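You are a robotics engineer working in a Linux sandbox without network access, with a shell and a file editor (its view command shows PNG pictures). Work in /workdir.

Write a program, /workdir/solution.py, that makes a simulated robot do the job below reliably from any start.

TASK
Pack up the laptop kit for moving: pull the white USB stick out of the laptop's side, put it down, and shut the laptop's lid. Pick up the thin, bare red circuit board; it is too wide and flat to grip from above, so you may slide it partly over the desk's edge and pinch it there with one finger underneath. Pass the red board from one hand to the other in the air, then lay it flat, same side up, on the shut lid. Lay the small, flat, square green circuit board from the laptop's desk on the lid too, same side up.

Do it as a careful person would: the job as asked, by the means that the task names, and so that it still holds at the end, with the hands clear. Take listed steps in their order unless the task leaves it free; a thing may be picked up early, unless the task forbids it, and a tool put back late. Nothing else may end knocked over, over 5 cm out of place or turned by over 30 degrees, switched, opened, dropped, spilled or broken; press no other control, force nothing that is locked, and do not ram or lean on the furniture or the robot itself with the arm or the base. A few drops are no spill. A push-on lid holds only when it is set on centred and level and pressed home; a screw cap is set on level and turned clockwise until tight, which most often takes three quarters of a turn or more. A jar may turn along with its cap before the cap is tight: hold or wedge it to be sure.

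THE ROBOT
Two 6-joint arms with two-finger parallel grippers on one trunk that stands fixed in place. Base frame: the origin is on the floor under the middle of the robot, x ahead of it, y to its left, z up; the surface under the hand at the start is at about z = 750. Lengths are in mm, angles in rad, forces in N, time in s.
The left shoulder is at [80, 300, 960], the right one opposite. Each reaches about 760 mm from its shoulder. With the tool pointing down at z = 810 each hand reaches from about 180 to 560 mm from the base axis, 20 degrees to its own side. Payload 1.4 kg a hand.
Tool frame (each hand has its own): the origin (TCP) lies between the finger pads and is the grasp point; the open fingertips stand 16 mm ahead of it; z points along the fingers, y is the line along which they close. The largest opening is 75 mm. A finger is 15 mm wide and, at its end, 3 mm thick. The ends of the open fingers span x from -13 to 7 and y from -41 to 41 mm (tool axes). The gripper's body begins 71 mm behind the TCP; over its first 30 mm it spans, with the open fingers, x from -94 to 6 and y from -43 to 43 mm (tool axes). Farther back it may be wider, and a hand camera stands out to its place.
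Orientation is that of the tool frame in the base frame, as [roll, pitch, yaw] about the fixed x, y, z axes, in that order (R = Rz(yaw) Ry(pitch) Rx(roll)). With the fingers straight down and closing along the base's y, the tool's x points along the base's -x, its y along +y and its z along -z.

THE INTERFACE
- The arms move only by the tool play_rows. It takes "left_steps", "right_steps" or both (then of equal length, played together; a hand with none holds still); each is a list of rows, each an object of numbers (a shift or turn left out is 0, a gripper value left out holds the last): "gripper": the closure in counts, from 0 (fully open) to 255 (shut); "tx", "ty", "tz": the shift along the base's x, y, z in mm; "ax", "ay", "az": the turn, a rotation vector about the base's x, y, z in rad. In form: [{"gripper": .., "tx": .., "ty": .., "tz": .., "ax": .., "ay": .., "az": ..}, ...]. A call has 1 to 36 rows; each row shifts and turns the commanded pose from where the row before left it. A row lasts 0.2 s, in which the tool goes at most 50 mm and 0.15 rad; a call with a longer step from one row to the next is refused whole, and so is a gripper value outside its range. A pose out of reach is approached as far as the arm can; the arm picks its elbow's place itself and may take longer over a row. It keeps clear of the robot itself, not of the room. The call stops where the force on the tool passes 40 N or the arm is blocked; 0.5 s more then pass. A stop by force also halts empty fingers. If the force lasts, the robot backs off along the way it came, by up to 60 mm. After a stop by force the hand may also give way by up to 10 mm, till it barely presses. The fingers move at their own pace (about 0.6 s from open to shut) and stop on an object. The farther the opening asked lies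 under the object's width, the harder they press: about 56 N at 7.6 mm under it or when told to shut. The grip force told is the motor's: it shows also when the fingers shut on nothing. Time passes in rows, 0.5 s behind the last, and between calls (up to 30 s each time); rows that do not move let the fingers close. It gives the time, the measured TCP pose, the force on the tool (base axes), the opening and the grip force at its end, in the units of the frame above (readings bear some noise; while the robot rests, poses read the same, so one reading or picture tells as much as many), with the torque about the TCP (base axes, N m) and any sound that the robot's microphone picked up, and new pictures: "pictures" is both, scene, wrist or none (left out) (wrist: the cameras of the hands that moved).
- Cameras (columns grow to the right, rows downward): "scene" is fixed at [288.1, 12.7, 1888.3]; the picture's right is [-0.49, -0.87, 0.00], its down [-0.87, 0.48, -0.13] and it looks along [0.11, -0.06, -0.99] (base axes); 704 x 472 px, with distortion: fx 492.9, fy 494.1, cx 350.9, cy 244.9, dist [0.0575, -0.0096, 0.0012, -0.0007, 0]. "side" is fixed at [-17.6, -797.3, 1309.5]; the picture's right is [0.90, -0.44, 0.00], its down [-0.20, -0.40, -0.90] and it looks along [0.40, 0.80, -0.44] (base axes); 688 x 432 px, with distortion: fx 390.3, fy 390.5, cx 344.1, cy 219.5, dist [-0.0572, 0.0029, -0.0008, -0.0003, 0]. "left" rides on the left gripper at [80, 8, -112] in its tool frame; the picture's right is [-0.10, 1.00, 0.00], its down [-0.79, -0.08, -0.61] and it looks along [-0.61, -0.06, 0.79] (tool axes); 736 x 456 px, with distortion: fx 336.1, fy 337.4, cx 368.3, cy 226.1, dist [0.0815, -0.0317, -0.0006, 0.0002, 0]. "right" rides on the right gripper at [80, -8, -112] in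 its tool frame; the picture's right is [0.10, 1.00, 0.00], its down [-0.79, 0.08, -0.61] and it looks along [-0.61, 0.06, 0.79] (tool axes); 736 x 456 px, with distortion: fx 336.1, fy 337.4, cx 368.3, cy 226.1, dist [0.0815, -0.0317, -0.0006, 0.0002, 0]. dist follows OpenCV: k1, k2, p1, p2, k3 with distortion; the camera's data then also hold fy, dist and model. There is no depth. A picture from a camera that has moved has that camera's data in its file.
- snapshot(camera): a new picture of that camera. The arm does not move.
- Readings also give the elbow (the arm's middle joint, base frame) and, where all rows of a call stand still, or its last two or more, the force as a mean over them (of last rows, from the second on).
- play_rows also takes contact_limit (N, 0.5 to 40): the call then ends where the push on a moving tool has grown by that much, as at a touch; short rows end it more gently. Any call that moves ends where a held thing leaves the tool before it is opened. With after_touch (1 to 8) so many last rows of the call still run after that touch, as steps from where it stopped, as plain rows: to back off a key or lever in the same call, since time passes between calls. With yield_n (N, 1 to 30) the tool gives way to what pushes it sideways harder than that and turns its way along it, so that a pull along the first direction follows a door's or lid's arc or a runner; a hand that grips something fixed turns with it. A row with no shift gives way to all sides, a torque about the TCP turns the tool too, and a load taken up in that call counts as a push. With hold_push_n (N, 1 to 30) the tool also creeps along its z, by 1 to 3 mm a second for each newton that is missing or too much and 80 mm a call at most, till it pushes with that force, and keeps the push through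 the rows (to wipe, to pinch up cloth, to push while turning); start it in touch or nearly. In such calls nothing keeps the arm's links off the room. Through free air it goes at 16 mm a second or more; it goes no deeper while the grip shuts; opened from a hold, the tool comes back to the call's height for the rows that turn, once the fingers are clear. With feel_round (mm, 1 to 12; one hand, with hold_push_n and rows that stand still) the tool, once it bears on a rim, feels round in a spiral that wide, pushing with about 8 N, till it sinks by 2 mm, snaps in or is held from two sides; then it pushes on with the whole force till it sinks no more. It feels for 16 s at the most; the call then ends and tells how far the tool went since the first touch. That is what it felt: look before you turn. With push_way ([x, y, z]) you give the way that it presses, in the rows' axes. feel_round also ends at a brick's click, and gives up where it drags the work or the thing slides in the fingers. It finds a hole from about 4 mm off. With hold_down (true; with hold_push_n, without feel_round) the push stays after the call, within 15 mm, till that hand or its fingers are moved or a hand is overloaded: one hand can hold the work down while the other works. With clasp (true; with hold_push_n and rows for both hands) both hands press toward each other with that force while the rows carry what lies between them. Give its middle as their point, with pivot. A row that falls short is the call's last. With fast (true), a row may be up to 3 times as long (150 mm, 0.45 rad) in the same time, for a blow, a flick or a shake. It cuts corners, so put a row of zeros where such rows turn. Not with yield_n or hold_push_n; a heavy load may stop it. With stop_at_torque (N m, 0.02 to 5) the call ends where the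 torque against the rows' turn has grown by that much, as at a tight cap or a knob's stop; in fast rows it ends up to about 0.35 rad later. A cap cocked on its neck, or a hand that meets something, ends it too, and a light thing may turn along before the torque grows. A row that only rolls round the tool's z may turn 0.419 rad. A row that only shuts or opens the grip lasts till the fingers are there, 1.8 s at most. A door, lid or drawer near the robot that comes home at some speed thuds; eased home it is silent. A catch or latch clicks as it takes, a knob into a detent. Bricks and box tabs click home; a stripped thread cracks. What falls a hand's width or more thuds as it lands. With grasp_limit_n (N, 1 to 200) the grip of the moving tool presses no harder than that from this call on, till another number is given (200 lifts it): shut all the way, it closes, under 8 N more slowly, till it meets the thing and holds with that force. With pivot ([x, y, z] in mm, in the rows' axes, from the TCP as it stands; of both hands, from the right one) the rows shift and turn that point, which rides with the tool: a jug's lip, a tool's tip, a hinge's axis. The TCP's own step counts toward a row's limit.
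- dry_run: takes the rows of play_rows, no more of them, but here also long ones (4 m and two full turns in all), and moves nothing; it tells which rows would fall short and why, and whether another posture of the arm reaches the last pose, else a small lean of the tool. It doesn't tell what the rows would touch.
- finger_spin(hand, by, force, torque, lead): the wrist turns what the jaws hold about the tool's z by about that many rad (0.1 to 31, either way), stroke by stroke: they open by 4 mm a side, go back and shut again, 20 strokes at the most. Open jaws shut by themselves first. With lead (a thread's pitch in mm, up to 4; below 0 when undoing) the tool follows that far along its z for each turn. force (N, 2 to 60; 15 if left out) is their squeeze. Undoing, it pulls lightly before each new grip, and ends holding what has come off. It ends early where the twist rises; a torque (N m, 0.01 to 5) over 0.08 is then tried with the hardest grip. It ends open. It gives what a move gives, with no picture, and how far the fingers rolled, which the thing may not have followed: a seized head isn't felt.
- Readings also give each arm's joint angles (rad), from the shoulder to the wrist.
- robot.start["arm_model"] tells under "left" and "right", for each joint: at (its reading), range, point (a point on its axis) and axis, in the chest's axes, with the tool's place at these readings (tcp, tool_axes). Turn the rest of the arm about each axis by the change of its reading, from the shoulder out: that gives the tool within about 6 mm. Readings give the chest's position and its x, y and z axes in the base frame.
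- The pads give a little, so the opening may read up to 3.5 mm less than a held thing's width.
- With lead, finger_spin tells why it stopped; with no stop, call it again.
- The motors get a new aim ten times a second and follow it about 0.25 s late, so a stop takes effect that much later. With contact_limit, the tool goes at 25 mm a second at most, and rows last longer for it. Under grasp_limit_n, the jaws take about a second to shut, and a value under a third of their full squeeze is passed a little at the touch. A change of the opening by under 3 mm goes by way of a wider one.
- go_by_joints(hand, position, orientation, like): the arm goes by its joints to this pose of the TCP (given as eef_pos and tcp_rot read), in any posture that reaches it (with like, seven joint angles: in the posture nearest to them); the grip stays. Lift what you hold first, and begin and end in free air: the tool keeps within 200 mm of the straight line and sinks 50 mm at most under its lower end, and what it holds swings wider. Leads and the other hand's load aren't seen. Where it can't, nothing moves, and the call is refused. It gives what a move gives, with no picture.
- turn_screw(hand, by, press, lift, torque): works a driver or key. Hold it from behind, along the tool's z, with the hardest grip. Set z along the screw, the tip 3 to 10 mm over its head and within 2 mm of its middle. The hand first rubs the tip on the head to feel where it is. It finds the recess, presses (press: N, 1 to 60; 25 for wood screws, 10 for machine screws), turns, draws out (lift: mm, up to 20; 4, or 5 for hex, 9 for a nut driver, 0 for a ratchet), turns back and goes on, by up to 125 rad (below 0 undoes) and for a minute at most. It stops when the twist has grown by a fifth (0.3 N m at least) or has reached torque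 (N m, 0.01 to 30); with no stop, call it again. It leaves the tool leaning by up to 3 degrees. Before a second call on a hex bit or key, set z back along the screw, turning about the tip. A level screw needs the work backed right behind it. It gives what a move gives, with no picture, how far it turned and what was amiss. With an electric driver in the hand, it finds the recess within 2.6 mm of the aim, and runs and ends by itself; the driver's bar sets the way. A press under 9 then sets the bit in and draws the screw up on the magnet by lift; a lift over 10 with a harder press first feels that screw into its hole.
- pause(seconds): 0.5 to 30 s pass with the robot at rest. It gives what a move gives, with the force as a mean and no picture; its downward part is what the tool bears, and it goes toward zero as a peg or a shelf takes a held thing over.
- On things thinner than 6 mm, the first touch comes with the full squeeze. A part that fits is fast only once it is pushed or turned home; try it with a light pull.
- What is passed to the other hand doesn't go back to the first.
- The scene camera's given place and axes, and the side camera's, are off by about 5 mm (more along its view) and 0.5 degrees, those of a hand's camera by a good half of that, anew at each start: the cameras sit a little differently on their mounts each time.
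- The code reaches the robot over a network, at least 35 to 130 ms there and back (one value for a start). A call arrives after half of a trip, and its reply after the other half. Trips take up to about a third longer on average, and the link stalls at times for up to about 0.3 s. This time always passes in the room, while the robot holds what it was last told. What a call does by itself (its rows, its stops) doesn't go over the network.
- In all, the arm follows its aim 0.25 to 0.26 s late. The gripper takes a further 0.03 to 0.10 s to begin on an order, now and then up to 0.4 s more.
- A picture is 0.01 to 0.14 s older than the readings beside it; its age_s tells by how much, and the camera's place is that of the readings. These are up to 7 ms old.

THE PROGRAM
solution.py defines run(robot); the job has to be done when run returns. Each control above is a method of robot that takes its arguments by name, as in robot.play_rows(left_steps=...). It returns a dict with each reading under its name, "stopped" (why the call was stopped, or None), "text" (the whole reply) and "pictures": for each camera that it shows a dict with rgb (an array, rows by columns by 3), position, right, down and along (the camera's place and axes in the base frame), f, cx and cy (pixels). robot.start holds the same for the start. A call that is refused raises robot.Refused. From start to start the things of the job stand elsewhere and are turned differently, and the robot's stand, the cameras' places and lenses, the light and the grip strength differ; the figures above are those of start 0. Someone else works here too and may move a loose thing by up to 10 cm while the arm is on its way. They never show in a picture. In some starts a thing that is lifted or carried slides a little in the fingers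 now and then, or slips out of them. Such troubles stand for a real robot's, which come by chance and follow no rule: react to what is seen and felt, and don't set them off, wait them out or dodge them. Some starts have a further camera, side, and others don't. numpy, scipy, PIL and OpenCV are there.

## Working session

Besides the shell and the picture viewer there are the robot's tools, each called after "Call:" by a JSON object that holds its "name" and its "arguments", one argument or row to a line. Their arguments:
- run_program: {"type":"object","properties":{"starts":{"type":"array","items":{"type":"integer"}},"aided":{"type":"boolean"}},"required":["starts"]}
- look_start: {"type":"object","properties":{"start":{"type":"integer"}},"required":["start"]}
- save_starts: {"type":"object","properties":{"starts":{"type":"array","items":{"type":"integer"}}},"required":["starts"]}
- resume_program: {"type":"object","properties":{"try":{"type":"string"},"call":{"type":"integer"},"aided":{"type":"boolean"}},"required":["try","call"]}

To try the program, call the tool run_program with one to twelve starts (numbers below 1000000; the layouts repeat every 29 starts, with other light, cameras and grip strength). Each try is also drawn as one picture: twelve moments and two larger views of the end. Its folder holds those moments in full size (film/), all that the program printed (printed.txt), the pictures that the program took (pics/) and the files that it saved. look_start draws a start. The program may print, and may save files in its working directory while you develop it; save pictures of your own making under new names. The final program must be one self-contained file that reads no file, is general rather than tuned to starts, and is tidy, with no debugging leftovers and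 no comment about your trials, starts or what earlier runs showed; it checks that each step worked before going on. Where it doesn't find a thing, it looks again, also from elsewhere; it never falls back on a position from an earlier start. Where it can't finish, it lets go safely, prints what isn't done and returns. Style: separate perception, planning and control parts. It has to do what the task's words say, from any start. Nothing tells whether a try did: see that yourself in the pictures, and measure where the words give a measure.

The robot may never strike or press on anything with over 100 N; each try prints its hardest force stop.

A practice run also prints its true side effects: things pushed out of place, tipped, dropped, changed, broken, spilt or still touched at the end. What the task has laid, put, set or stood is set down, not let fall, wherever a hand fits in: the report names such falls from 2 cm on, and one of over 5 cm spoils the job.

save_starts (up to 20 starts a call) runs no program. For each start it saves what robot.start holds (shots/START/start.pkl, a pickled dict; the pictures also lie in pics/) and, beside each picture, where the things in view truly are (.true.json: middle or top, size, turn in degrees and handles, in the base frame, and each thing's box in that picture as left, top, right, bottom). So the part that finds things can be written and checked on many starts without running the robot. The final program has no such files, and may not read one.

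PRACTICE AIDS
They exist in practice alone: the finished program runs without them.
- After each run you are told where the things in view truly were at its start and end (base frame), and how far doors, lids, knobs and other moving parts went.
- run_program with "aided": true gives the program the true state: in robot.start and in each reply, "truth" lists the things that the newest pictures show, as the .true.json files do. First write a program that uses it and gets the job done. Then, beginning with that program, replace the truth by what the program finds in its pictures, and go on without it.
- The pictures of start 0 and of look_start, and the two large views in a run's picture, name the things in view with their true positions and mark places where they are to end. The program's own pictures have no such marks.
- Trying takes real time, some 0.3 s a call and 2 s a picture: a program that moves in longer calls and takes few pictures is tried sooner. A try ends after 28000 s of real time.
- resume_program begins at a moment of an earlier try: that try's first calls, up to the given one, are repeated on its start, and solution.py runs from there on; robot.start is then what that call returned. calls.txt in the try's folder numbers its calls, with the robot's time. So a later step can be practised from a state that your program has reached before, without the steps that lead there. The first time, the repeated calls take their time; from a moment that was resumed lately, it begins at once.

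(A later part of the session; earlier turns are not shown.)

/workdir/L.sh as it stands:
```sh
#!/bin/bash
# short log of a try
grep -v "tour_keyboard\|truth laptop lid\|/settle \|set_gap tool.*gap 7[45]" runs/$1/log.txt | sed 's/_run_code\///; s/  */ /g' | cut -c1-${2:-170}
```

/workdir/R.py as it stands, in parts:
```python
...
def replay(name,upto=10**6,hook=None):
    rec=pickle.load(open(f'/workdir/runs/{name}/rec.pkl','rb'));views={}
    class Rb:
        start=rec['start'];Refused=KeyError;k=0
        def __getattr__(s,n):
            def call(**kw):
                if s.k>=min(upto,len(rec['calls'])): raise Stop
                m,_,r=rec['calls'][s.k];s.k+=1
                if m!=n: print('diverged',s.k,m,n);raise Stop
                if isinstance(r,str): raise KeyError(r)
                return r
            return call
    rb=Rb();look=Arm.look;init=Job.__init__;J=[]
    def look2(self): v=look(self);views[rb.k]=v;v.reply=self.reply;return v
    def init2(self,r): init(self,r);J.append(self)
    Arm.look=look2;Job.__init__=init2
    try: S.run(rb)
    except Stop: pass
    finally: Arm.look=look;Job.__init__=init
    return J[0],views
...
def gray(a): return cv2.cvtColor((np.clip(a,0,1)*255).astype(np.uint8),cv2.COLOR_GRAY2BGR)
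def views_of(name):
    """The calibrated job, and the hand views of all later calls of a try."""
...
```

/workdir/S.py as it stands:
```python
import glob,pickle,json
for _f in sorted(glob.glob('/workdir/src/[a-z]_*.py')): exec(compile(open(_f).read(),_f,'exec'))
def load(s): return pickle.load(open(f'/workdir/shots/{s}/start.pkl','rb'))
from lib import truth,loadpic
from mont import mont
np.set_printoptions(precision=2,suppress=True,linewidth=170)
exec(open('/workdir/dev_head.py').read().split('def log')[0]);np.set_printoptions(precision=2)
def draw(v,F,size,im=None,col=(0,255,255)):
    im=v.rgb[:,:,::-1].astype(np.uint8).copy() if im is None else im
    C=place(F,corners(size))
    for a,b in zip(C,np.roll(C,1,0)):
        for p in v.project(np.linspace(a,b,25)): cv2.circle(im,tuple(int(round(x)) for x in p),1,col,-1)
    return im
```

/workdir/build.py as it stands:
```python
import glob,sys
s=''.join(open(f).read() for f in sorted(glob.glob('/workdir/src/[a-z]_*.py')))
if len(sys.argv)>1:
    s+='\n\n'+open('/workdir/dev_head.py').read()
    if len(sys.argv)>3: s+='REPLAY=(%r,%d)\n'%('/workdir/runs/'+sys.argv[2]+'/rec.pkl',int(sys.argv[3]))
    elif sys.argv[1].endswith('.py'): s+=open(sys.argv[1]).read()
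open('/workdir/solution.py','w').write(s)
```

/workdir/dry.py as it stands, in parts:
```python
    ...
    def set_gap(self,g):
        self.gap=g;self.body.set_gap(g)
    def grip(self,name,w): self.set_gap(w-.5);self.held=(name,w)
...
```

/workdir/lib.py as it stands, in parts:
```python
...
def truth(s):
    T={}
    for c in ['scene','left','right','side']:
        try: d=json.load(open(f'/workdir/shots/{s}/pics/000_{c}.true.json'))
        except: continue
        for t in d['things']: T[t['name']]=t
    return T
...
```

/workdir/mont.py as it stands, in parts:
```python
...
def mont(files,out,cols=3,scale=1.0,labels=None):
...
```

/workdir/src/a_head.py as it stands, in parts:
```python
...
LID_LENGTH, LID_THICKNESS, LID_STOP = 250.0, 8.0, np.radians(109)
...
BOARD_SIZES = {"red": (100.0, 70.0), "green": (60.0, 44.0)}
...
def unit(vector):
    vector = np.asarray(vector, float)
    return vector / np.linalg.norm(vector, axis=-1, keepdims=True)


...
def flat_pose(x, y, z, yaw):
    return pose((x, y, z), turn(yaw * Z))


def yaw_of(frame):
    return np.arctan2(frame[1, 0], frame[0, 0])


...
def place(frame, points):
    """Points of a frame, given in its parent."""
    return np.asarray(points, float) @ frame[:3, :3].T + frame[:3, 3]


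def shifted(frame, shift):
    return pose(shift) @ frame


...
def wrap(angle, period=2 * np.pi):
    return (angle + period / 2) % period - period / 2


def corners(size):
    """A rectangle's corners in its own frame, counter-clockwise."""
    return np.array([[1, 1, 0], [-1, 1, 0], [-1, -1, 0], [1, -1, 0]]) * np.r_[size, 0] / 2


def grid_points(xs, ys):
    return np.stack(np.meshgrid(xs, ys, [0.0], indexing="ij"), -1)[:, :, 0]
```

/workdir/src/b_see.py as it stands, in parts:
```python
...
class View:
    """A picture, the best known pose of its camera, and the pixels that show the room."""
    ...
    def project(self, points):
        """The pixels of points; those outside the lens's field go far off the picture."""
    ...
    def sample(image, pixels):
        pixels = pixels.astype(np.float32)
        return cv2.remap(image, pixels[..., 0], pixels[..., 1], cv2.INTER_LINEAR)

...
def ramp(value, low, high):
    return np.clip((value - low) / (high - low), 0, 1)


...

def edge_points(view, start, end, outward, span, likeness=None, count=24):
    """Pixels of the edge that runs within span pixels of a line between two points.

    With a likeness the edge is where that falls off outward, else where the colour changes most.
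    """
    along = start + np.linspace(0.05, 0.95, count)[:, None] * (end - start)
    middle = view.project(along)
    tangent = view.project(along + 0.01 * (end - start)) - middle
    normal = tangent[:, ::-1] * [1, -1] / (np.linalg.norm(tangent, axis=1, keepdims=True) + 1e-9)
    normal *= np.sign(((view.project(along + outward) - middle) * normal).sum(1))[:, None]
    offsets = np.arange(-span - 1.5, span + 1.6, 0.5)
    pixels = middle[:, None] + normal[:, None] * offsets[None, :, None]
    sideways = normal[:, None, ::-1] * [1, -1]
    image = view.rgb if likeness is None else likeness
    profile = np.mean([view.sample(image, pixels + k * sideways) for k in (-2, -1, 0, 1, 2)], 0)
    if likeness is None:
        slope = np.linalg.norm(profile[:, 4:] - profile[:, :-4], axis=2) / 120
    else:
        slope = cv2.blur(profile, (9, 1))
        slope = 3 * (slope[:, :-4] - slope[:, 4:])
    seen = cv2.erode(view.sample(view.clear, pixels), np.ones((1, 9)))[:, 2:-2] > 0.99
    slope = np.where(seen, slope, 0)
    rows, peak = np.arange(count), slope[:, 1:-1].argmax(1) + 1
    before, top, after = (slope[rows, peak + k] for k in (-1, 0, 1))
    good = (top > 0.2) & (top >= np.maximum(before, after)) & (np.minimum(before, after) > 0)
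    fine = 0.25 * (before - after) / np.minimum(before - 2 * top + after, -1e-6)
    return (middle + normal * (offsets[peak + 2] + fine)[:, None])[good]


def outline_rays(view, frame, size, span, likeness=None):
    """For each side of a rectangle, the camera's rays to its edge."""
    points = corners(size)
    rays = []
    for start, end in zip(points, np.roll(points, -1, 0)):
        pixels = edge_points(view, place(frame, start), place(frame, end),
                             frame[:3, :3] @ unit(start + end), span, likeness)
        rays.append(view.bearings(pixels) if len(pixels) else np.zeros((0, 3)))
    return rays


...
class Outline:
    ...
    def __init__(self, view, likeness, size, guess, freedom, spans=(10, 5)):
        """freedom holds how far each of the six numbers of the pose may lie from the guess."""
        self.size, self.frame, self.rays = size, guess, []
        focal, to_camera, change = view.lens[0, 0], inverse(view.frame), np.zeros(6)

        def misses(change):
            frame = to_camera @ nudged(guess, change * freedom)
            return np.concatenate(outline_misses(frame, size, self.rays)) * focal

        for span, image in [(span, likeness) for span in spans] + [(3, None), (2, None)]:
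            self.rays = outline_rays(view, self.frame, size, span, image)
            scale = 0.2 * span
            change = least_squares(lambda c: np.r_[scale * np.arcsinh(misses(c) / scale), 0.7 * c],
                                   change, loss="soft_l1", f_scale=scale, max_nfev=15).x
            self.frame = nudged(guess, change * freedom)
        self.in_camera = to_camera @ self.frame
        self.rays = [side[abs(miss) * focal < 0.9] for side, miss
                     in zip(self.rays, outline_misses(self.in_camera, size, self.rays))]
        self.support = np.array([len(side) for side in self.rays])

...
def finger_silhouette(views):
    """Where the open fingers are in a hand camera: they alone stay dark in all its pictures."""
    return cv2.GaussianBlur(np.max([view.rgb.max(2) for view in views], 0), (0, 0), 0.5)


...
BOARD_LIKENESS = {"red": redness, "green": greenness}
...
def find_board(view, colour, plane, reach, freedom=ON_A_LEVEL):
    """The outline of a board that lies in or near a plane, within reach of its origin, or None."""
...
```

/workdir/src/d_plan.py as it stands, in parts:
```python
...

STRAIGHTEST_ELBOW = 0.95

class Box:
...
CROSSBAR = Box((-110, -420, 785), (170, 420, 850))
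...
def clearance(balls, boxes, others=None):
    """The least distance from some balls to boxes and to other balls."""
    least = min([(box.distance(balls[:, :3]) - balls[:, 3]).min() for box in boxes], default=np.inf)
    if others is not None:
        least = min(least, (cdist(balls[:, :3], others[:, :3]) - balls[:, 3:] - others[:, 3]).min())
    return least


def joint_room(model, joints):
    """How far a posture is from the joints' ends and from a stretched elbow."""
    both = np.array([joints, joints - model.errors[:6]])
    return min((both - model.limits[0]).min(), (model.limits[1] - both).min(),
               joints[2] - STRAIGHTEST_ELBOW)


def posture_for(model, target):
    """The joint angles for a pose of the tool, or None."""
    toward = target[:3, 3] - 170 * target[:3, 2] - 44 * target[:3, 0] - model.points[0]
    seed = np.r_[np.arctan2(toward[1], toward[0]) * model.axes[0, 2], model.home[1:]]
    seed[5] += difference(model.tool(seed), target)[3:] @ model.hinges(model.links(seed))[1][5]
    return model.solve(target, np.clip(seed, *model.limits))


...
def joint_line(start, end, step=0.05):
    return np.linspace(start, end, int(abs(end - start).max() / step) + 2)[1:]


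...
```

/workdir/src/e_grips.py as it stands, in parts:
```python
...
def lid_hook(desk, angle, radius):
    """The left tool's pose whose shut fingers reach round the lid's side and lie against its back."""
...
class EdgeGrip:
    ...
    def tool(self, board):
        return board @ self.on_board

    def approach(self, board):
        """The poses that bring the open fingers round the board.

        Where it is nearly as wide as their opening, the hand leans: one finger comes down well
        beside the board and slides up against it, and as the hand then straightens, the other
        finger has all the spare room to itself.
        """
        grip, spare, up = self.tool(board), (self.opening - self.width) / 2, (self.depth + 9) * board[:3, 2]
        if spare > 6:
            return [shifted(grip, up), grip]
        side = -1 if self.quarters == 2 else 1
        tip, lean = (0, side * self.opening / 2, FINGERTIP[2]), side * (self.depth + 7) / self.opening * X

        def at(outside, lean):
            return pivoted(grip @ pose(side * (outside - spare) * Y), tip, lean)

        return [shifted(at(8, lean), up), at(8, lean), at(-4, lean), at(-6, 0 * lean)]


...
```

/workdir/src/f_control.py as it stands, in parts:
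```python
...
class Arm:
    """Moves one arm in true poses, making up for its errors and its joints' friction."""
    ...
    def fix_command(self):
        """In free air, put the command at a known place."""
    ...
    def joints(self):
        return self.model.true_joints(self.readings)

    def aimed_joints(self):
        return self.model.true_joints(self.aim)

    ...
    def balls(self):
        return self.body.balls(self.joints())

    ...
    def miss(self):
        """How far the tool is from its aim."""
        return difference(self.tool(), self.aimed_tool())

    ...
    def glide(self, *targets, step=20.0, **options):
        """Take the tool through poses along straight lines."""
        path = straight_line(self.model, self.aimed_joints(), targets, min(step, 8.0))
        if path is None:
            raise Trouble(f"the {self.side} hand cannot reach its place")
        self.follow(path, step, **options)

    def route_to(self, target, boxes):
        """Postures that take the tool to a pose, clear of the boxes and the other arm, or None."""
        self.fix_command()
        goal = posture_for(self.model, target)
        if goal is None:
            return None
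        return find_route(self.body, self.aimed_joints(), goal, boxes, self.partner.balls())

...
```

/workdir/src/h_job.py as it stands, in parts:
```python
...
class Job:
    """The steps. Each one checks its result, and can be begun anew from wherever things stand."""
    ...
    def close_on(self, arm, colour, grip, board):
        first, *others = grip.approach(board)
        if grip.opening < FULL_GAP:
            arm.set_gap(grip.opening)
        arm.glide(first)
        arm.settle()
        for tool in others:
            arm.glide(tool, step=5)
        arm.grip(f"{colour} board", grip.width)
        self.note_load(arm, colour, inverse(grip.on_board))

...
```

```bash
cd /workdir && ./L.sh 015_start23 | grep -v "truth white\|truth control" | grep -B16 -A8 TROUBLE; cat > t46.py <<'E'
from R import *
job,V=views_of('015_start9');a=job.left;d=job.desk;a.body.set_gap(0)
print(np.degrees(a.model.errors[:6]),a.model.limits)
for r in (185,155):
  for ang in np.linspace(LID_STOP,0,12):
    t=lid_hook(d,ang,r);q=posture_for(a.model,t);print(r,round(np.degrees(ang)),t[:3,3],q, None if q is None else round(joint_room(a.model,q),2))
E
python3 t46.py
```

```text
#81 t162 r put_down/carry/glide tool [ 310.8 -218.6 777.4] miss [ 0.1 -1.5 2.4] F [-1.5 0.1 1.5] gap 59.0 
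#82 t163 r put_down/set_down/glide tool [ 309.3 -218.2 767.2] miss [ 1.4 -1.9 -3.3] F [ 1.5 -0.6 4.1] gap 59.0 
#84 t166 r set_down/let_go/glide tool [ 315.5 -218.4 776. ] miss [-2.6 -1.7 -0.3] F [ 1.5 0.5 -2.2] gap 74.6 
#85 t168 r set_down/let_go/glide tool [ 318.2 -218.5 805.1] miss [ 0.3 -1.6 -2. ] F [-4.7 -2. -1. ] gap 74.6 
 truth bare circuit board [348.0, -338.0, 753.0] 90.0 0 
#87 t169 r put_down/check_board/look tool [ 318.4 -218.9 805.1] miss [ 0.1 -1.2 -2. ] F [-1. -0.3 -1.4] gap 74.6 
 find_board green z755 [ 309.4 -220. 754.6] yaw -90.3 tilt 0.0 [24 24 24 24] (0.1s)
#89 t174 r slide_red/take/travel tool [ 347.1 -336.9 802.2] miss [-0. 0.1 1.5] F [0. 0.1 2.5] gap 74.6 
 truth bare circuit board [348.0, -338.0, 753.0] 90.0 0 
#90 t175 r take/check_board/look tool [ 347.1 -336.9 802.2] miss [-0. 0.1 1.5] F [-0.3 1.4 1.9] gap 74.6 
 find_board red z755 [ 348.7 -338.5 753.5] yaw 89.6 tilt 0.1 [24 24 24 24] (0.1s)
#91 t177 r take/close_on/glide tool [ 337.9 -334.8 784.9] miss [ 2.4 0.5 -0.3] F [ 2.2 0.2 -1.4] gap 74.6 
#94 t180 r take/close_on/glide tool [ 340.2 -334.1 771.3] miss [ 0.1 -0.1 -0.9] F [-1.9 -1.6 6.5] gap 74.6 
#95 t182 r take/close_on/glide tool [ 340.8 -335.8 769.6] miss [11.5 1.4 0.8] F [-3.6 2.9 6.1] gap 74.7 
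#96 t185 r take/close_on/glide tool [ 360.2 -335.3 769.7] miss [-3. -0.3 -5. ] F [-4.7 -0.2 5.7] gap 74.9 
#97 t187 r close_on/grip/set_gap tool [ 361.7 -335.8 769.8] miss [-4.6 0.3 -5.1] F [-3.6 0.7 5.1] gap 60.0 
!!! TROUBLE the right hand does not hold the red board
#100 t190 r recover/let_go/glide tool [ 360.3 -332.7 776.6] miss [-3.2 -0.5 -0.2] F [ 4.3 1.2 -2.9] gap 75.1 
#101 t192 r recover/let_go/glide tool [ 357.9 -326.6 804. ] miss [-0.6 -1. -0.2] F [ 0.4 -1. -1.6] gap 75.1 
#104 t197 r recover/park/travel tool [ 331.2 -329.6 899.8] miss [-1.2 -0.4 0.2] F [ 0.3 0. -2.4] gap 75.1 
#106 t200 r pass_red/survey/travel tool [ 249.9 -338.5 954.2] miss [ 0.1 -1.5 0.8] F [ 4.8 -0.2 1.9] gap 75.1 
 truth bare circuit board [372.0, -340.0, 753.0] 89.0 0 
#107 t201 r pass_red/survey/look tool [ 249.4 -338.4 954.1] miss [ 0.6 -1.6 0.9] F [3.6 0.7 1.7] gap 75.1 
 find_board red z755 [ 371.1 -340.3 754.3] yaw -90.9 tilt 0.1 [24 24 22 24] (0.1s)
 find_board green z755 [ 307.4 -221.5 754.6] yaw -90.5 tilt 0.0 [24 24 13 24] (0.1s)
[-0.34 -1.25 -0.1  -2.48 -0.15  0.84] [[-2.58 -1.54  0.03 -1.54  0.03 -2.06]
 [ 3.02  2.06  3.05  1.54  3.11  2.06]]
185 109 [710.16 249.79 935.67] [-0.17  1.24  0.89 -0.41  0.61  1.45] -0.06
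185 99 [678.69 247.84 951.18] [-0.18  1.05  1.19 -0.49  0.61  1.42] 0.24
185 89 [648.98 245.99 960.68] [-0.17  0.87  1.3  -0.13  0.66  1.19] 0.35
185 79 [614.75 243.87 964.55] [-0.16  0.73  1.35  0.18  0.74  1.02] 0.4
185 69 [577.44 241.55 961.04] [-0.15  0.62  1.41  0.42  0.85  0.9 ] 0.46
185 59 [538.46 239.13 948.47] [-0.12  0.54  1.49  0.58  0.98  0.82] 0.54
185 50 [501.96 236.87 927.17] [-0.08  0.48  1.57  0.68  1.12  0.79] 0.62
185 40 [479.07 235.44 908.52] [-0.04  0.49  1.56  0.79  1.26  0.79] 0.61
185 30 [459.14 234.21 886.07] [0.01 0.52 1.56 0.88 1.39 0.81] 0.61
185 20 [442.47 233.17 859.12] [0.01 0.49 1.71 0.75 1.39 0.81] 0.74
185 10 [430.53 232.43 829.33] [0.02 0.5  1.83 0.62 1.39 0.81] 0.87
185 0 [423.87 232.01 797.53] [0.02 0.55 1.91 0.5  1.39 0.81] 0.96
155 109 [700.41 249.18 907.31] [-0.17  1.25  1.   -0.53  0.61  1.45] 0.05
155 99 [673.96 247.54 921.56] [-0.18  1.1   1.24 -0.58  0.61  1.42] 0.29
155 89 [649.41 246.02 930.68] [-0.17  0.92  1.33 -0.22  0.66  1.19] 0.38
155 79 [620.32 244.21 935.08] [-0.16  0.79  1.37  0.1   0.74  1.02] 0.42
155 69 [587.99 242.21 932.97] [-0.15  0.7   1.41  0.35  0.86  0.9 ] 0.46
155 59 [553.68 240.08 922.64] [-0.12  0.62  1.46  0.52  0.98  0.83] 0.51
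155 50 [521.38 238.07 904.34] [-0.08  0.58  1.51  0.64  1.12  0.79] 0.56
155 40 [502.13 236.87 889.38] [-0.04  0.59  1.47  0.77  1.26  0.79] 0.52
155 30 [485.15 235.82 871.2 ] [0.01 0.64 1.43 0.88 1.39 0.8 ] 0.48
155 20 [470.64 234.92 848.95] [0.01 0.61 1.57 0.77 1.39 0.8 ] 0.62
155 10 [460.03 234.26 824.16] [0.01 0.61 1.68 0.67 1.39 0.81] 0.73
155 0 [453.81 233.87 797.53] [0.01 0.64 1.75 0.57 1.39 0.81] 0.8
```

```bash
cd /workdir && for r in runs/01[345]*; do echo $r $(grep "set_down/glide" $r/log.txt | sed 's/.* \([lr]\) .*miss \[\(.*\)\] F.*/\1 \2/' | awk '{printf "%s%.1f ",$1,-$4-2}') " | " $(grep "take/close_on/glide" $r/log.txt | sed 's/.*miss \[\(.*\)\] F.*/\1/' | awk '{printf "%.0f/%.1f ",sqrt($1*$1+$2*$2),$3}'); done
cat > t47.py <<'E'
from R import *
import re
def check(name):
    s=int(name.split('start')[1]);T=truth(s%29);c=np.array(T['laptop']['centre'],float)
    B={'charger':Box(c+(55-22,448-22,-11),c+(55+22,448+22,117)),'mouse':Box(c+(36,-447,-11),c+(156,-377,28))}
    worst={};fol=Arm.follow
    def follow(self,path,*a,**k):
        nm=[f.name for f in traceback.extract_stack()[:-1] if f.name not in('glide','travel')][-1]
        for q in path:
            b=self.body.balls(q)
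            for key,v in [(n,clearance(b,[x])) for n,x in B.items()]+[('bar',clearance(b,[CROSSBAR])),('elbow',q[2]*100)]:
                if v<worst.get(key,(1e9,))[0]: worst[key]=(round(v),nm)
        fol(self,path,*a,**k)
    Arm.follow=follow
    try: replay(name)
    finally: Arm.follow=fol
    print(name,c[:2],worst)
import traceback
for n in sys.argv[1:]: check(n)
E
OMP_NUM_THREADS=1 python3 t47.py 015_start3 015_start4 015_start10 015_start11 | grep start
```

```text
runs/013_start0 l0.7 r1.1 r2.2 l1.2 r1.2  |  1/0.2 2/-1.1 2/-1.6 4/-1.5 7/-0.7 5/-1.9 3/1.5 1/-0.7
runs/014_start18 l0.1 r1.6 r2.9 l0.6 r0.5  |  3/-1.0 1/-2.7 2/0.7 2/-1.4 4/-1.1 2/-1.5 2/-0.1 1/-1.5
runs/014_start23  | 
runs/014_start5 l0.7 r1.0 l1.6 r0.2  |  1/-0.7 0/-1.0 3/-0.8 3/-1.0 0/-0.6 0/-0.9
runs/014_start6 l2.3 r7.3 r2.9 l0.9 r0.5  |  1/-0.2 3/-0.9 5/-0.4 3/-1.3 4/0.9 1/-2.6 2/-2.3 2/-2.6 0/-0.7 1/-1.4
runs/014_start7 l0.7 r3.2 r2.1 r0.3  |  2/-0.0 1/-1.1 3/-0.7 2/-1.2 6/-0.8 5/-1.7
runs/014_start8 l2.0 r0.0 r0.9 l1.3 r0.6  |  1/-0.1 1/-0.8 2/-1.6 1/-2.0 7/-1.1 0/-0.7 2/-0.2 0/-0.8
runs/015_start1 l1.0 r0.7 r2.5 l2.1 r2.2  |  1/0.6 1/-1.4 1/0.7 1/-1.5 7/-0.9 5/-1.7 0/-0.2 0/-0.6
runs/015_start10 l0.0 r5.6 r3.4 l1.9 r5.9  |  2/-0.8 0/-2.4 3/-0.9 1/-1.9 1/-2.0 1/-1.3 1/-1.1 1/-1.4
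runs/015_start11 l2.0 r2.6 l1.4 r1.2  |  2/-0.1 2/-2.2 6/-1.1 4/-1.9 1/-0.7 2/-1.3
runs/015_start23 l1.3 r1.3 r0.6 l1.7 r0.7  |  1/0.4 2/-0.3 2/-0.3 0/-0.9 12/0.8 3/-5.0 0/0.7 2/-0.7 12/0.7 5/-1.5 3/2.5 1/0.4
runs/015_start3 l1.0 r0.1 r3.3 l2.3 r2.1  |  2/-0.6 2/-1.6 2/-0.5 1/-1.4 6/-0.5 6/-2.4 2/-0.1 0/-1.3
runs/015_start4 l2.0 r0.1 r2.6 l0.9 r1.4  |  2/-0.6 0/-1.2 2/-0.3 1/-1.0 8/-0.3 5/-1.9 2/-0.9 1/-1.7
runs/015_start7 l0.0 r1.5 r2.2 l1.1 r1.2  |  2/0.7 1/-1.8 2/-1.6 2/-1.8 6/-1.1 4/-1.5 1/-0.3 1/-1.3
runs/015_start9 l1.8  | 
015_start3 [494.  77.] {'charger': (49, 'tour_keyboard'), 'mouse': (40, 'set_down'), 'bar': (25, 'pinch_red'), 'elbow': (91, 'let_go')}
015_start4 [494.  77.] {'charger': (26, 'shut_lid'), 'mouse': (30, 'set_down'), 'bar': (11, 'close_on'), 'elbow': (97, 'shut_lid')}
015_start10 [444. -23.] {'charger': (52, 'shut_lid'), 'mouse': (11, 'let_go'), 'bar': (16, 'pinch_red'), 'elbow': (87, 'park')}
015_start11 [494. -23.] {'charger': (26, 'shut_lid'), 'mouse': (60, 'close_on'), 'bar': (27, 'pinch_red'), 'elbow': (91, 'shut_lid')}
```

```bash
cd /workdir && cat > x7.py <<'E'
def _run(robot):
    job=Job(robot);a=job.left
    a.fix_command()
    q=np.array([0.3,0.6,1.2,-0.3,0.8,1.0])
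    a.follow(list(joint_line(a.aimed_joints(),q)))
    for e in (1.0,0.9,0.8,0.7,0.6,0.5,0.4):
        g=q.copy();g[2]=e;g[1]=0.6+(1.2-e)*0.5
        a.follow(list(joint_line(a.aimed_joints(),g)))
        print(e,a.joints(),a.miss()[:3],a.tool()[:3,3],np.linalg.norm(a.tool()[:3,3]-(80,300,960)))
np.set_printoptions(precision=2)
E
python3 build.py x7.py;  ./L.sh 015_start10 | grep -v "truth white\|truth bare" | grep -B14 -A6 "put_down/set_down" | sed -n 1,22p
```

```text
 best_of slide the red board 24.9 n 2 k 0
 free_spot [ 424. -468. 754.5] yaw 0.0 tilt 0.0 (0.1s)
 best_of take the green board 20.0 n 8 k 0
#73 t151 r pick_up/take/travel tool [ 363.7 -448.9 802.6] miss [ 1.5 -0.3 0. ] F [-1.1 0.6 1.9] gap 74.8 
 truth control board [364.0, -447.0, 755.0] -87.0 0 
#74 t152 r take/check_board/look tool [ 363.7 -448.9 802.6] miss [ 1.5 -0.3 0. ] F [1.2 0.3 2.4] gap 74.8 
 find_board green z755 [ 362.3 -452.6 754.6] yaw -86.8 tilt 0.0 [24 2 22 19] (0.1s)
#75 t153 r take/close_on/set_gap tool [ 362.4 -448.8 801.2] miss [ 2.8 -0.4 1.5] F [-1.4 1.6 1. ] gap 63.9 
#76 t154 r take/close_on/glide tool [ 360.9 -451.5 779.6] miss [ 1.3 -1. -0.8] F [0.6 1.1 2.8] gap 63.9 
#80 t159 r take/close_on/glide tool [ 361.9 -452.4 767.1] miss [ 0.3 -0.1 -2.4] F [-0.1 0.2 3.5] gap 63.9 
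#81 t160 r close_on/grip/set_gap tool [ 360.4 -451.6 766.8] miss [ 1.8 -0.9 -2.1] F [-2.7 0.2 3. ] gap 43.1 
 best_of lay the green board 18.4 n 8 k 2
 plan_lay [ 424. -468. 754.5] yaw 90.0 tilt 0.0 (0.1s)
#83 t174 r put_down/carry/glide tool [ 422.3 -468. 777.4] miss [1.7 0. 1.2] F [-1.2 0.2 -1.1] gap 43.1 
#84 t176 r put_down/set_down/glide tool [ 423.1 -467.4 770.2] miss [ 0.7 -0.6 -7.6] F [-1.8 2.1 5. ] gap 43.2 
#85 t177 r let_go/release/set_gap tool [ 424. -467.7 767. ] miss [-0.1 -0.3 -4.4] F [-0.8 0.3 3.3] gap 60.8 
#86 t178 r set_down/let_go/glide tool [ 424. -468.5 773.3] miss [-0.2 0.6 1.3] F [ 0. -0.2 -2. ] gap 60.8 
#87 t180 r set_down/let_go/glide tool [ 424.4 -468.7 801.9] miss [-0.6 0.7 0.7] F [ 0.3 0.2 -1.6] gap 60.8 
 truth control board [423.0, -469.0, 755.0] 89.0 0 
#89 t181 r put_down/check_board/look tool [ 425. -468. 802.7] miss [-1.2 0.1 -0.1] F [ 2. -0.6 -2.2] gap 74.8 
 find_board green z755 [ 422.6 -469.9 755.2] yaw 89.6 tilt 0.3 [24 24 16 24] (0.1s)
--
```

Call:
{"name": "run_program", "arguments": {
  "starts": [9],
  "aided": true
}}

```text
start 9: the program ran to its end; ended at 12 s after 9 calls; force stops 0; side effects: none; picture: runs/016_start9/film.png
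truly, at the start (base frame, mm): white usb stick middle [486.0, 299.0, 761.0], turned 3.0 degrees; laptop lid middle [661.0, 98.0, 890.0], turned to 109.0 degrees (shut 0.0, open 109.0); bare circuit board middle [360.0, -203.0, 753.0], turned 17.0 degrees; laptop middle [494.0, 77.0, 761.0], turned 3.0 degrees; control board middle [349.0, -310.0, 755.0], turned -54.0 degrees; mouse receiver middle [448.0, 278.0, 761.0], turned 3.0 degrees; phone lead middle [383.0, 441.0, 758.0]; programmer lead middle [540.0, -216.0, 753.0]; laptop charging plug middle [571.0, 284.0, 761.0], turned 3.0 degrees; upload key middle [574.0, 251.0, 773.0], slid to -0.0 (shut 0.0, open 1.0); mouse middle [590.0, -335.0, 769.0], turned 0.0 degrees; phone lead connector middle [625.0, 348.0, 753.0], turned -59.0 degrees; phone lead plug middle [549.0, 525.0, 843.0], turned -28.0 degrees; phone charger middle [549.0, 525.0, 806.0], turned -28.0 degrees; chip programmer middle [635.0, -176.0, 756.0], turned -24.0 degrees; plain power strip middle [592.0, 501.0, 764.0], turned -28.0 degrees
truly, at the end (base frame, mm): white usb stick middle [486.0, 299.0, 761.0], turned 3.0 degrees; laptop lid middle [661.0, 98.0, 890.0], turned to 109.0 degrees (shut 0.0, open 109.0); bare circuit board middle [360.0, -203.0, 753.0], turned 17.0 degrees; laptop middle [494.0, 77.0, 761.0], turned 3.0 degrees; control board middle [349.0, -310.0, 755.0], turned -54.0 degrees; programmer lead middle [540.0, -216.0, 753.0]; mouse middle [590.0, -335.0, 769.0], turned 0.0 degrees; chip programmer middle [635.0, -176.0, 756.0], turned -24.0 degrees; laptop power key middle [593.0, -64.0, 773.0], slid to -0.0 (shut 0.0, open 1.0); magnifying glass middle [660.0, -470.0, 759.0], turned 10.0 degrees; yellow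 header wire middle [676.0, -111.0, 758.0]; green header wire middle [679.0, -113.0, 757.0]; red header wire middle [682.0, -116.0, 757.0]; cross screwdriver middle [680.0, -565.0, 765.0], turned -9.0 degrees; pin header middle [722.0, -77.0, 752.0], turned -50.0 degrees; flat screwdriver middle [650.0, -620.0, 765.0], turned 4.0 degrees
truly, parts that move: laptop lid turns from 0 (shut) to 109 (open) degrees: 109 at the start, 109 to 109 on the way, 109 at the end; upload key slides from 0 (shut) to 1 (open) mm: -0 at the start, -0 to -0 on the way, -0 at the end; laptop power key slides from 0 (shut) to 1 (open) mm: -0 at the start, -0 to -0 on the way, -0 at the end
1.0 [ 0.3  0.7  1.  -0.3  0.8  1. ] [-0.22  0.95 -0.39] [ 604.5   -17.12 1199.14] 657.9169378999972
0.9 [ 0.3   0.75  0.88 -0.3   0.8   1.  ] [ 0.56  2.13 -3.5 ] [ 611.09  -20.57 1214.45] 670.4955575227854
0.8 [ 0.3   0.8   0.8  -0.3   0.8   1.01] [-0.19 -1.31 -1.37] [ 617.78  -18.97 1223.9 ] 678.6666303494
0.7 [ 0.3   0.85  0.69 -0.3   0.8   1.  ] [ 1.28  1.04 -2.28] [ 620.8   -22.7  1235.74] 687.4842748112333
0.6 [ 0.3   0.89  0.61 -0.31  0.8   1.  ] [ 1.28 -0.28 -1.12] [ 623.85  -22.33 1244.83] 693.3957910816142
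0.5 [ 0.3   0.95  0.49 -0.3   0.8   1.  ] [ 0.71 -0.1  -2.25] [ 625.99  -23.   1255.53] 699.8374904517274
0.4 [ 0.3   1.02  0.38 -0.27  0.8   1.  ] [-5.7   0.32 10.73] [ 632.52  -23.45 1251.38] 703.4209341725675
```

```bash
cd /workdir && cat > t48.py <<'E'
from R import *
job,V=views_of(sys.argv[1]);ims=[]
for a in sys.argv[2:]:
    k,col=a.split(':');v=V[int(k)]
    T=[t for t in v.reply['truth'] if t['name']=={'red':'bare circuit board','green':'control board'}[col]][0]
    F=flat_pose(*T['centre'][:2],754.6 if T['centre'][2]<770 else 787.6,np.radians(T['yaw']))
    o=find_board(v,col,F,(30,30));print(F[:3,3],o and (o.frame[:3,3],o.support))
    ims+=[draw(v,o.frame if o else F,BOARD_SIZES[col]),gray(BOARD_LIKENESS[col](v)*v.clear)]
mont(ims,'v/m.png',2,.9)
E
python3 t48.py 015_start10 74:green
```

```text
[ 364.  -447.   754.6] (array([ 362.3 , -452.49,  754.61]), array([24,  1, 22, 19]))
```

View /workdir/v/m.png

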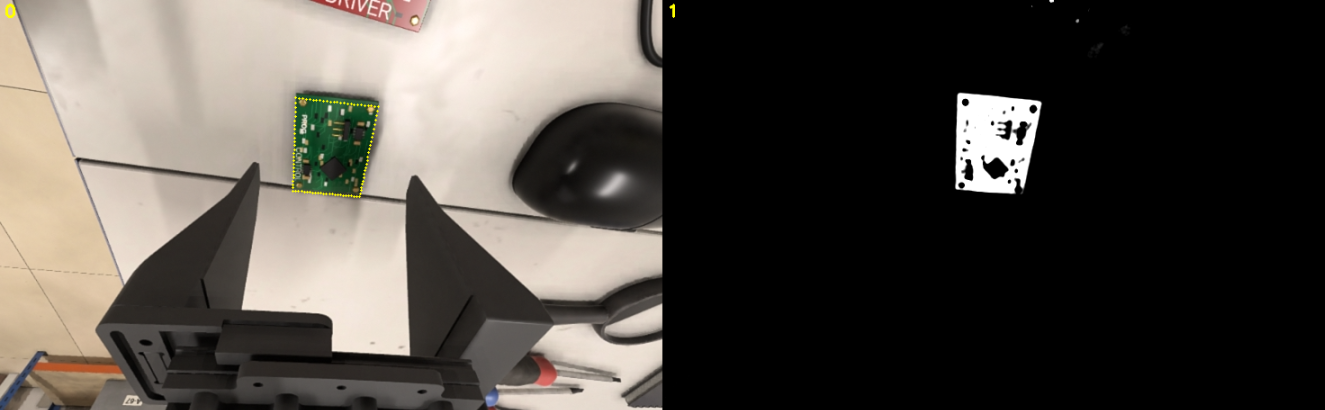

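```bash
cd /workdir && cat > t49.py <<'E'
"""collects close views of boards with truth"""
from R import *
import os
for d in sorted(glob.glob('runs/*')):
    n=os.path.basename(d);f=f'v/views_{n}.pkl'
    if int(n[:3])<13 or os.path.exists(f) or not os.path.exists(d+'/rec.pkl'): continue
    try: job,V=views_of(n)
    except Exception as e: print(n,'skip',repr(e)[:60]);V={}
    pickle.dump([(k,v.side,{x:v.reply['pictures'][v.side][x] for x in v.reply['pictures'][v.side]},v.frame,v.clear>.5,v.reply.get('truth',[]),job.desk.keyboard) for k,v in V.items()],open(f,'wb'))
E
OMP_NUM_THREADS=1 python3 t49.py
cat > t50.py <<'E'
from R import *
E=[];bad=[]
for f in sorted(glob.glob('v/views_*.pkl')):
    for k,side,pic,frame,clear,T,kb in pickle.load(open(f,'rb')):
        v=View(pic,frame);v.clear=clear.astype(np.float32)
        for col,name in(('red','bare circuit board'),('green','control board')):
            for t in T:
                if t['name']!=name or t.get('tilt',0)>1: continue
                F=flat_pose(*t['centre'][:2],kb[2,3]-22.5+4.6+(0 if t['centre'][2]<770 else 33),np.radians(t['yaw']))
                px=v.project(place(F,corners(BOARD_SIZES[col])))
                if (px<5).any() or (px>[730,450]).any() or np.linalg.norm(F[:3,3]-frame[:3,3])>400: continue
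                vis=v.sample(v.clear,v.project(place(F,grid_points(*[np.linspace(-.5,.5,7)*s for s in BOARD_SIZES[col]])))).mean()
                if vis<.8: continue
                o=find_board(v,col,shifted(F,(7,-6,0)),(30,30));near=np.linalg.norm(F[:3,3]-frame[:3,3])<220
                if o is None: bad.append((f[8:-4],k,col,'none',near));continue
                e=np.linalg.norm(o.frame[:2,3]-F[:2,3]);E.append((near,e,o.support.sum(),abs(np.degrees(wrap(yaw_of(o.frame)-yaw_of(F),np.pi)))))
                if e>(3.5 if near else 7): bad.append((f[8:-4],k,col,round(e,1),near,o.support.tolist()))
E=np.array(E)
for near in(1,0):
    e=E[E[:,0]==near];print(len(e),'err',np.percentile(e[:,1],[50,90,100]),'sup',np.percentile(e[:,2],[0,10,50]),'yaw',np.percentile(e[:,3],[50,90,100]))
print(*bad,sep='\n')
E
OMP_NUM_THREADS=1 python3 t50.py
python3 - <<'E'
p='src/b_see.py';s=open(p).read()
old=s[s.index("def edge_points("):s.index("    along = start + np.linspace")]
new='''def edge_points(view, start, end, outward, span, likeness, sharp, count=24):
    """Pixels of the edge that runs within span pixels of a line between two points.

    The edge is where the likeness falls off outward or, if sharp, where the colour changes most near by.
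    """
'''
s=s.replace(old,new)
old=s[s.index("    image = view.rgb if likeness is None"):s.index("    seen = cv2.erode(view.sample")]
new='''    like, colour = (np.mean([view.sample(image, pixels + k * sideways) for k in (-2, -1, 0, 1, 2)], 0)
                    for image in (likeness, view.rgb))
    if sharp:
        slope = np.linalg.norm(colour[:, 4:] - colour[:, :-4], axis=2) / 120 * ramp(like[:, :-4], 0.0, 0.2)
    else:
        like = cv2.blur(like, (9, 1))
        slope = 3 * (like[:, :-4] - like[:, 4:])
'''
s=s.replace(old,new)
s=s.replace("def outline_rays(view, frame, size, span, likeness=None):","def outline_rays(view, frame, size, span, likeness, sharp):")
s=s.replace("unit(start + end), span, likeness)","unit(start + end), span, likeness, sharp)")
s=s.replace('''        for span, image in [(span, likeness) for span in spans] + [(3, None), (2, None)]:
            self.rays = outline_rays(view, self.frame, size, span, image)''','''        for span, sharp in [(span, False) for span in spans] + [(3, True), (2, True)]:
            self.rays = outline_rays(view, self.frame, size, span, likeness, sharp)''')
open('/tmp/b_new.py','w').write(s)
E
cp src/b_see.py /tmp/b_old.py; cp /tmp/b_new.py src/b_see.py; echo; OMP_NUM_THREADS=1 python3 t50.py
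```

```text
016_start9 skip KeyError('scene')
87 err [1.68 3.28 5.84] sup [67.  78.6 89. ] yaw [0.29 0.67 1.16]
70 err [ 2.42  5.64 28.64] sup [44.  62.9 76. ] yaw [ 0.37  0.98 89.61]
('013_start0', 115, 'green', 'none', np.False_)
('014_start18', 69, 'red', 'none', np.False_)
('014_start18', 120, 'green', 'none', np.False_)
('014_start5', 104, 'green', 'none', np.False_)
('014_start6', 124, 'green', np.float64(12.7), np.False_, [7, 22, 12, 22])
('014_start7', 72, 'green', 'none', np.False_)
('014_start7', 116, 'green', 'none', np.False_)
('014_start7', 122, 'green', 'none', np.False_)
('014_start7', 128, 'green', 'none', np.False_)
('014_start7', 134, 'green', 'none', np.False_)
('014_start7', 140, 'green', 'none', np.False_)
('014_start7', 146, 'green', 'none', np.False_)
('014_start8', 118, 'green', np.float64(17.6), np.False_, [8, 17, 23, 24])
('014_start8', 135, 'red', np.float64(3.8), np.True_, [24, 22, 21, 24])
('014_start8', 143, 'green', 'none', np.False_)
('015_start1', 117, 'green', 'none', np.False_)
('015_start1', 141, 'green', np.float64(10.8), np.False_, [3, 24, 19, 10])
('015_start10', 74, 'green', np.float64(5.8), np.True_, [24, 2, 22, 19])
('015_start10', 118, 'green', np.float64(28.6), np.False_, [15, 1, 24, 19])
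('015_start10', 158, 'red', 'none', np.False_)
('015_start11', 101, 'green', 'none', np.False_)
('015_start11', 128, 'green', 'none', np.False_)
('015_start23', 109, 'red', 'none', np.False_)
('015_start23', 144, 'green', np.float64(5.1), np.True_, [11, 22, 19, 24])
('015_start23', 187, 'red', np.float64(4.2), np.True_, [24, 24, 17, 15])
('015_start23', 187, 'green', np.float64(5.1), np.True_, [19, 20, 18, 24])
('015_start3', 86, 'green', np.float64(4.1), np.True_, [24, 22, 24, 23])
('015_start3', 119, 'green', np.float64(19.7), np.False_, [17, 9, 3, 24])
('015_start3', 137, 'red', np.float64(3.9), np.True_, [24, 24, 24, 21])
('015_start3', 148, 'green', np.float64(3.7), np.True_, [24, 23, 24, 22])
('015_start4', 67, 'green', 'none', np.False_)
('015_start4', 116, 'green', np.float64(12.5), np.False_, [10, 17, 24, 22])
('015_start4', 143, 'green', 'none', np.False_)
('015_start7', 68, 'green', 'none', np.False_)

87 err [1.68 3.27 5.07] sup [65.  78.2 87. ] yaw [0.3  0.65 1.16]
68 err [ 2.36  4.89 28.6 ] sup [53. 61. 78.] yaw [ 0.45  1.08 89.92]
('013_start0', 115, 'green', 'none', np.False_)
('013_start0', 138, 'green', 'none', np.False_)
('014_start18', 69, 'red', 'none', np.False_)
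('014_start18', 120, 'green', 'none', np.False_)
('014_start5', 104, 'green', 'none', np.False_)
('014_start6', 124, 'green', np.float64(12.8), np.False_, [0, 21, 12, 20])
('014_start7', 72, 'green', 'none', np.False_)
('014_start7', 116, 'green', 'none', np.False_)
('014_start7', 122, 'green', 'none', np.False_)
('014_start7', 128, 'green', 'none', np.False_)
('014_start7', 134, 'green', 'none', np.False_)
('014_start7', 140, 'green', 'none', np.False_)
('014_start7', 146, 'green', 'none', np.False_)
('014_start8', 118, 'green', np.float64(16.5), np.False_, [20, 17, 10, 24])
('014_start8', 135, 'red', np.float64(3.8), np.True_, [23, 22, 21, 22])
('014_start8', 143, 'green', 'none', np.False_)
('015_start1', 117, 'green', 'none', np.False_)
('015_start1', 141, 'green', np.float64(10.2), np.False_, [2, 24, 19, 13])
('015_start10', 74, 'green', np.float64(3.7), np.True_, [24, 20, 23, 0])
('015_start10', 118, 'green', np.float64(28.6), np.False_, [15, 1, 24, 19])
('015_start10', 158, 'red', 'none', np.False_)
('015_start11', 101, 'green', 'none', np.False_)
('015_start11', 128, 'green', 'none', np.False_)
('015_start23', 109, 'red', 'none', np.False_)
('015_start23', 144, 'green', np.float64(5.1), np.True_, [11, 22, 18, 24])
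('015_start23', 187, 'red', np.float64(4.2), np.True_, [24, 24, 17, 15])
('015_start23', 187, 'green', np.float64(5.1), np.True_, [19, 20, 17, 24])
('015_start3', 86, 'green', np.float64(4.0), np.True_, [24, 22, 24, 24])
('015_start3', 119, 'green', 'none', np.False_)
('015_start3', 137, 'red', np.float64(3.8), np.True_, [24, 24, 23, 21])
('015_start3', 148, 'green', np.float64(3.7), np.True_, [24, 23, 24, 23])
('015_start4', 67, 'green', 'none', np.False_)
('015_start4', 116, 'green', np.float64(12.4), np.False_, [10, 20, 22, 23])
('015_start4', 143, 'green', 'none', np.False_)
('015_start7', 68, 'green', 'none', np.False_)
```

```bash
cd /workdir && cp /tmp/b_old.py src/b_see.py && python3 - <<'E'
p='src/d_plan.py';s=open(p).read()
s=s.replace("STRAIGHTEST_ELBOW = 0.95","STRAIGHTEST_ELBOW = 0.78");open(p,'w').write(s)
p='src/e_grips.py';s=open(p).read()
s=s.replace('''        finger has all the spare room to itself.
''','''        finger has all the spare room to itself. The first finger pushes away from the robot.
''')
s=s.replace("        side = -1 if self.quarters == 2 else 1\n","        side = -1 if grip[:3, 1] @ (1, -0.3, 0) > 0 else 1\n")
s=s.replace("return [shifted(at(8, lean), up), at(8, lean), at(-4, lean), at(-6, 0 * lean)]","return [shifted(at(8, lean), up), shifted(at(8, lean), Z), shifted(at(-4, lean), Z), at(-5, 0 * lean)]")
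open(p,'w').write(s)
p='src/f_control.py';s=open(p).read()
s=s.replace('''    def route_to(self''','''    def ease_to(self, target):
        """Glide to a pose, a little higher if the fingertips drag on the desk and lag behind."""
        for lift in (0, 1.3, 2.6):
            self.glide(shifted(target, lift * Z), step=5)
            if np.linalg.norm(self.miss()[:2]) < 4:
                return

    def route_to(self''')
open(p,'w').write(s)
p='src/h_job.py';s=open(p).read()
s=s.replace('''        first, *others = grip.approach(board)''','''        first, *others, last = grip.approach(board)''')
s=s.replace('''        for tool in others:
            arm.glide(tool, step=5)
''','''        for tool in others:
            arm.ease_to(tool)
        arm.glide(last, step=5)
''')
open(p,'w').write(s)
E
export OMP_NUM_THREADS=1; (python3 dry.py 9 4 7 > /tmp/d1.txt 2>&1 &) ; python3 dry.py 18 23 25 > /tmp/d2.txt 2>&1; sleep 5; cat /tmp/d1.txt /tmp/d2.txt | cut -c1-420; python3 build.py dev
```

```text
9 ok 10s 890 shut lid 12/0; pinch red 19/10; slide red 25/0; take green 20/0; lay green 20/0; pinch red 19/10; pass 0.16/30; take [ 360. -215.  792.] q0; take [ 360. -215.  792.] q0; lay red 20/0; take green 20/0; lay green 19/31 {'bar': (37, 'pinch_red'), 'joint': (10, 'tour_keyboard'), 'arm': (21, 'carry')}
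4 ok 8s 813 shut lid 12/0; pinch red 19/10; slide red 25/1; take green 20/0; lay green 20/0; pinch red 19/10; pass 0.16/30; take [ 360. -215.  792.] q0; take [ 360. -215.  792.] q0; lay red 20/0; take green 20/0; lay green 19/31 {'bar': (37, 'pinch_red'), 'joint': (10, 'tour_keyboard'), 'arm': (21, 'carry')}
7 ok 8s 849 shut lid 12/0; pinch red 19/10; slide red 24/0; take green 20/2; lay green 20/6; pinch red 19/10; pass 0.16/12; take [ 335. -215.  808.] q0; take [ 335. -215.  808.] q0; lay red 19/9; take green 20/0; lay green 20/8 {'bar': (37, 'pinch_red'), 'joint': (11, 'carry'), 'arm': (20, 'carry')}
18 ok 10s 972 shut lid 12/0; pinch red 20/38; slide red 23/1; take green 20/4; lay green 20/0; pinch red 20/8; pass 0.094/19; take [ 310. -275.  796.] q2; take [ 310. -275.  796.] q2; lay red 20/4; take green 20/0; lay green 20/0 {'bar': (5, 'close_on'), 'joint': (9, 'hand_over'), 'arm': (9, 'carry')}
23 ok 8s 860 shut lid 12/0; pinch red 20/38; slide red 23/0; take green 20/7; lay green 20/2; pinch red 20/8; pass 0.079/39; take [ 340. -275.  800.] q0; take [ 340. -275.  800.] q0; lay red 20/8; take green 20/0; lay green 20/0 {'bar': (17, 'pinch_red'), 'joint': (7, 'park'), 'arm': (19, 'carry')}
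25 ok 7s 807 shut lid 12/0; pinch red 20/38; slide red 25/1; pinch red 20/8; pass 0.085/19; take [ 310. -275.  790.] q2; take [ 310. -275.  790.] q2; lay red 20/4; take green 14/6; lay green 20/30 {'bar': (5, 'close_on'), 'joint': (6, 'park'), 'arm': (19, 'carry')}
```

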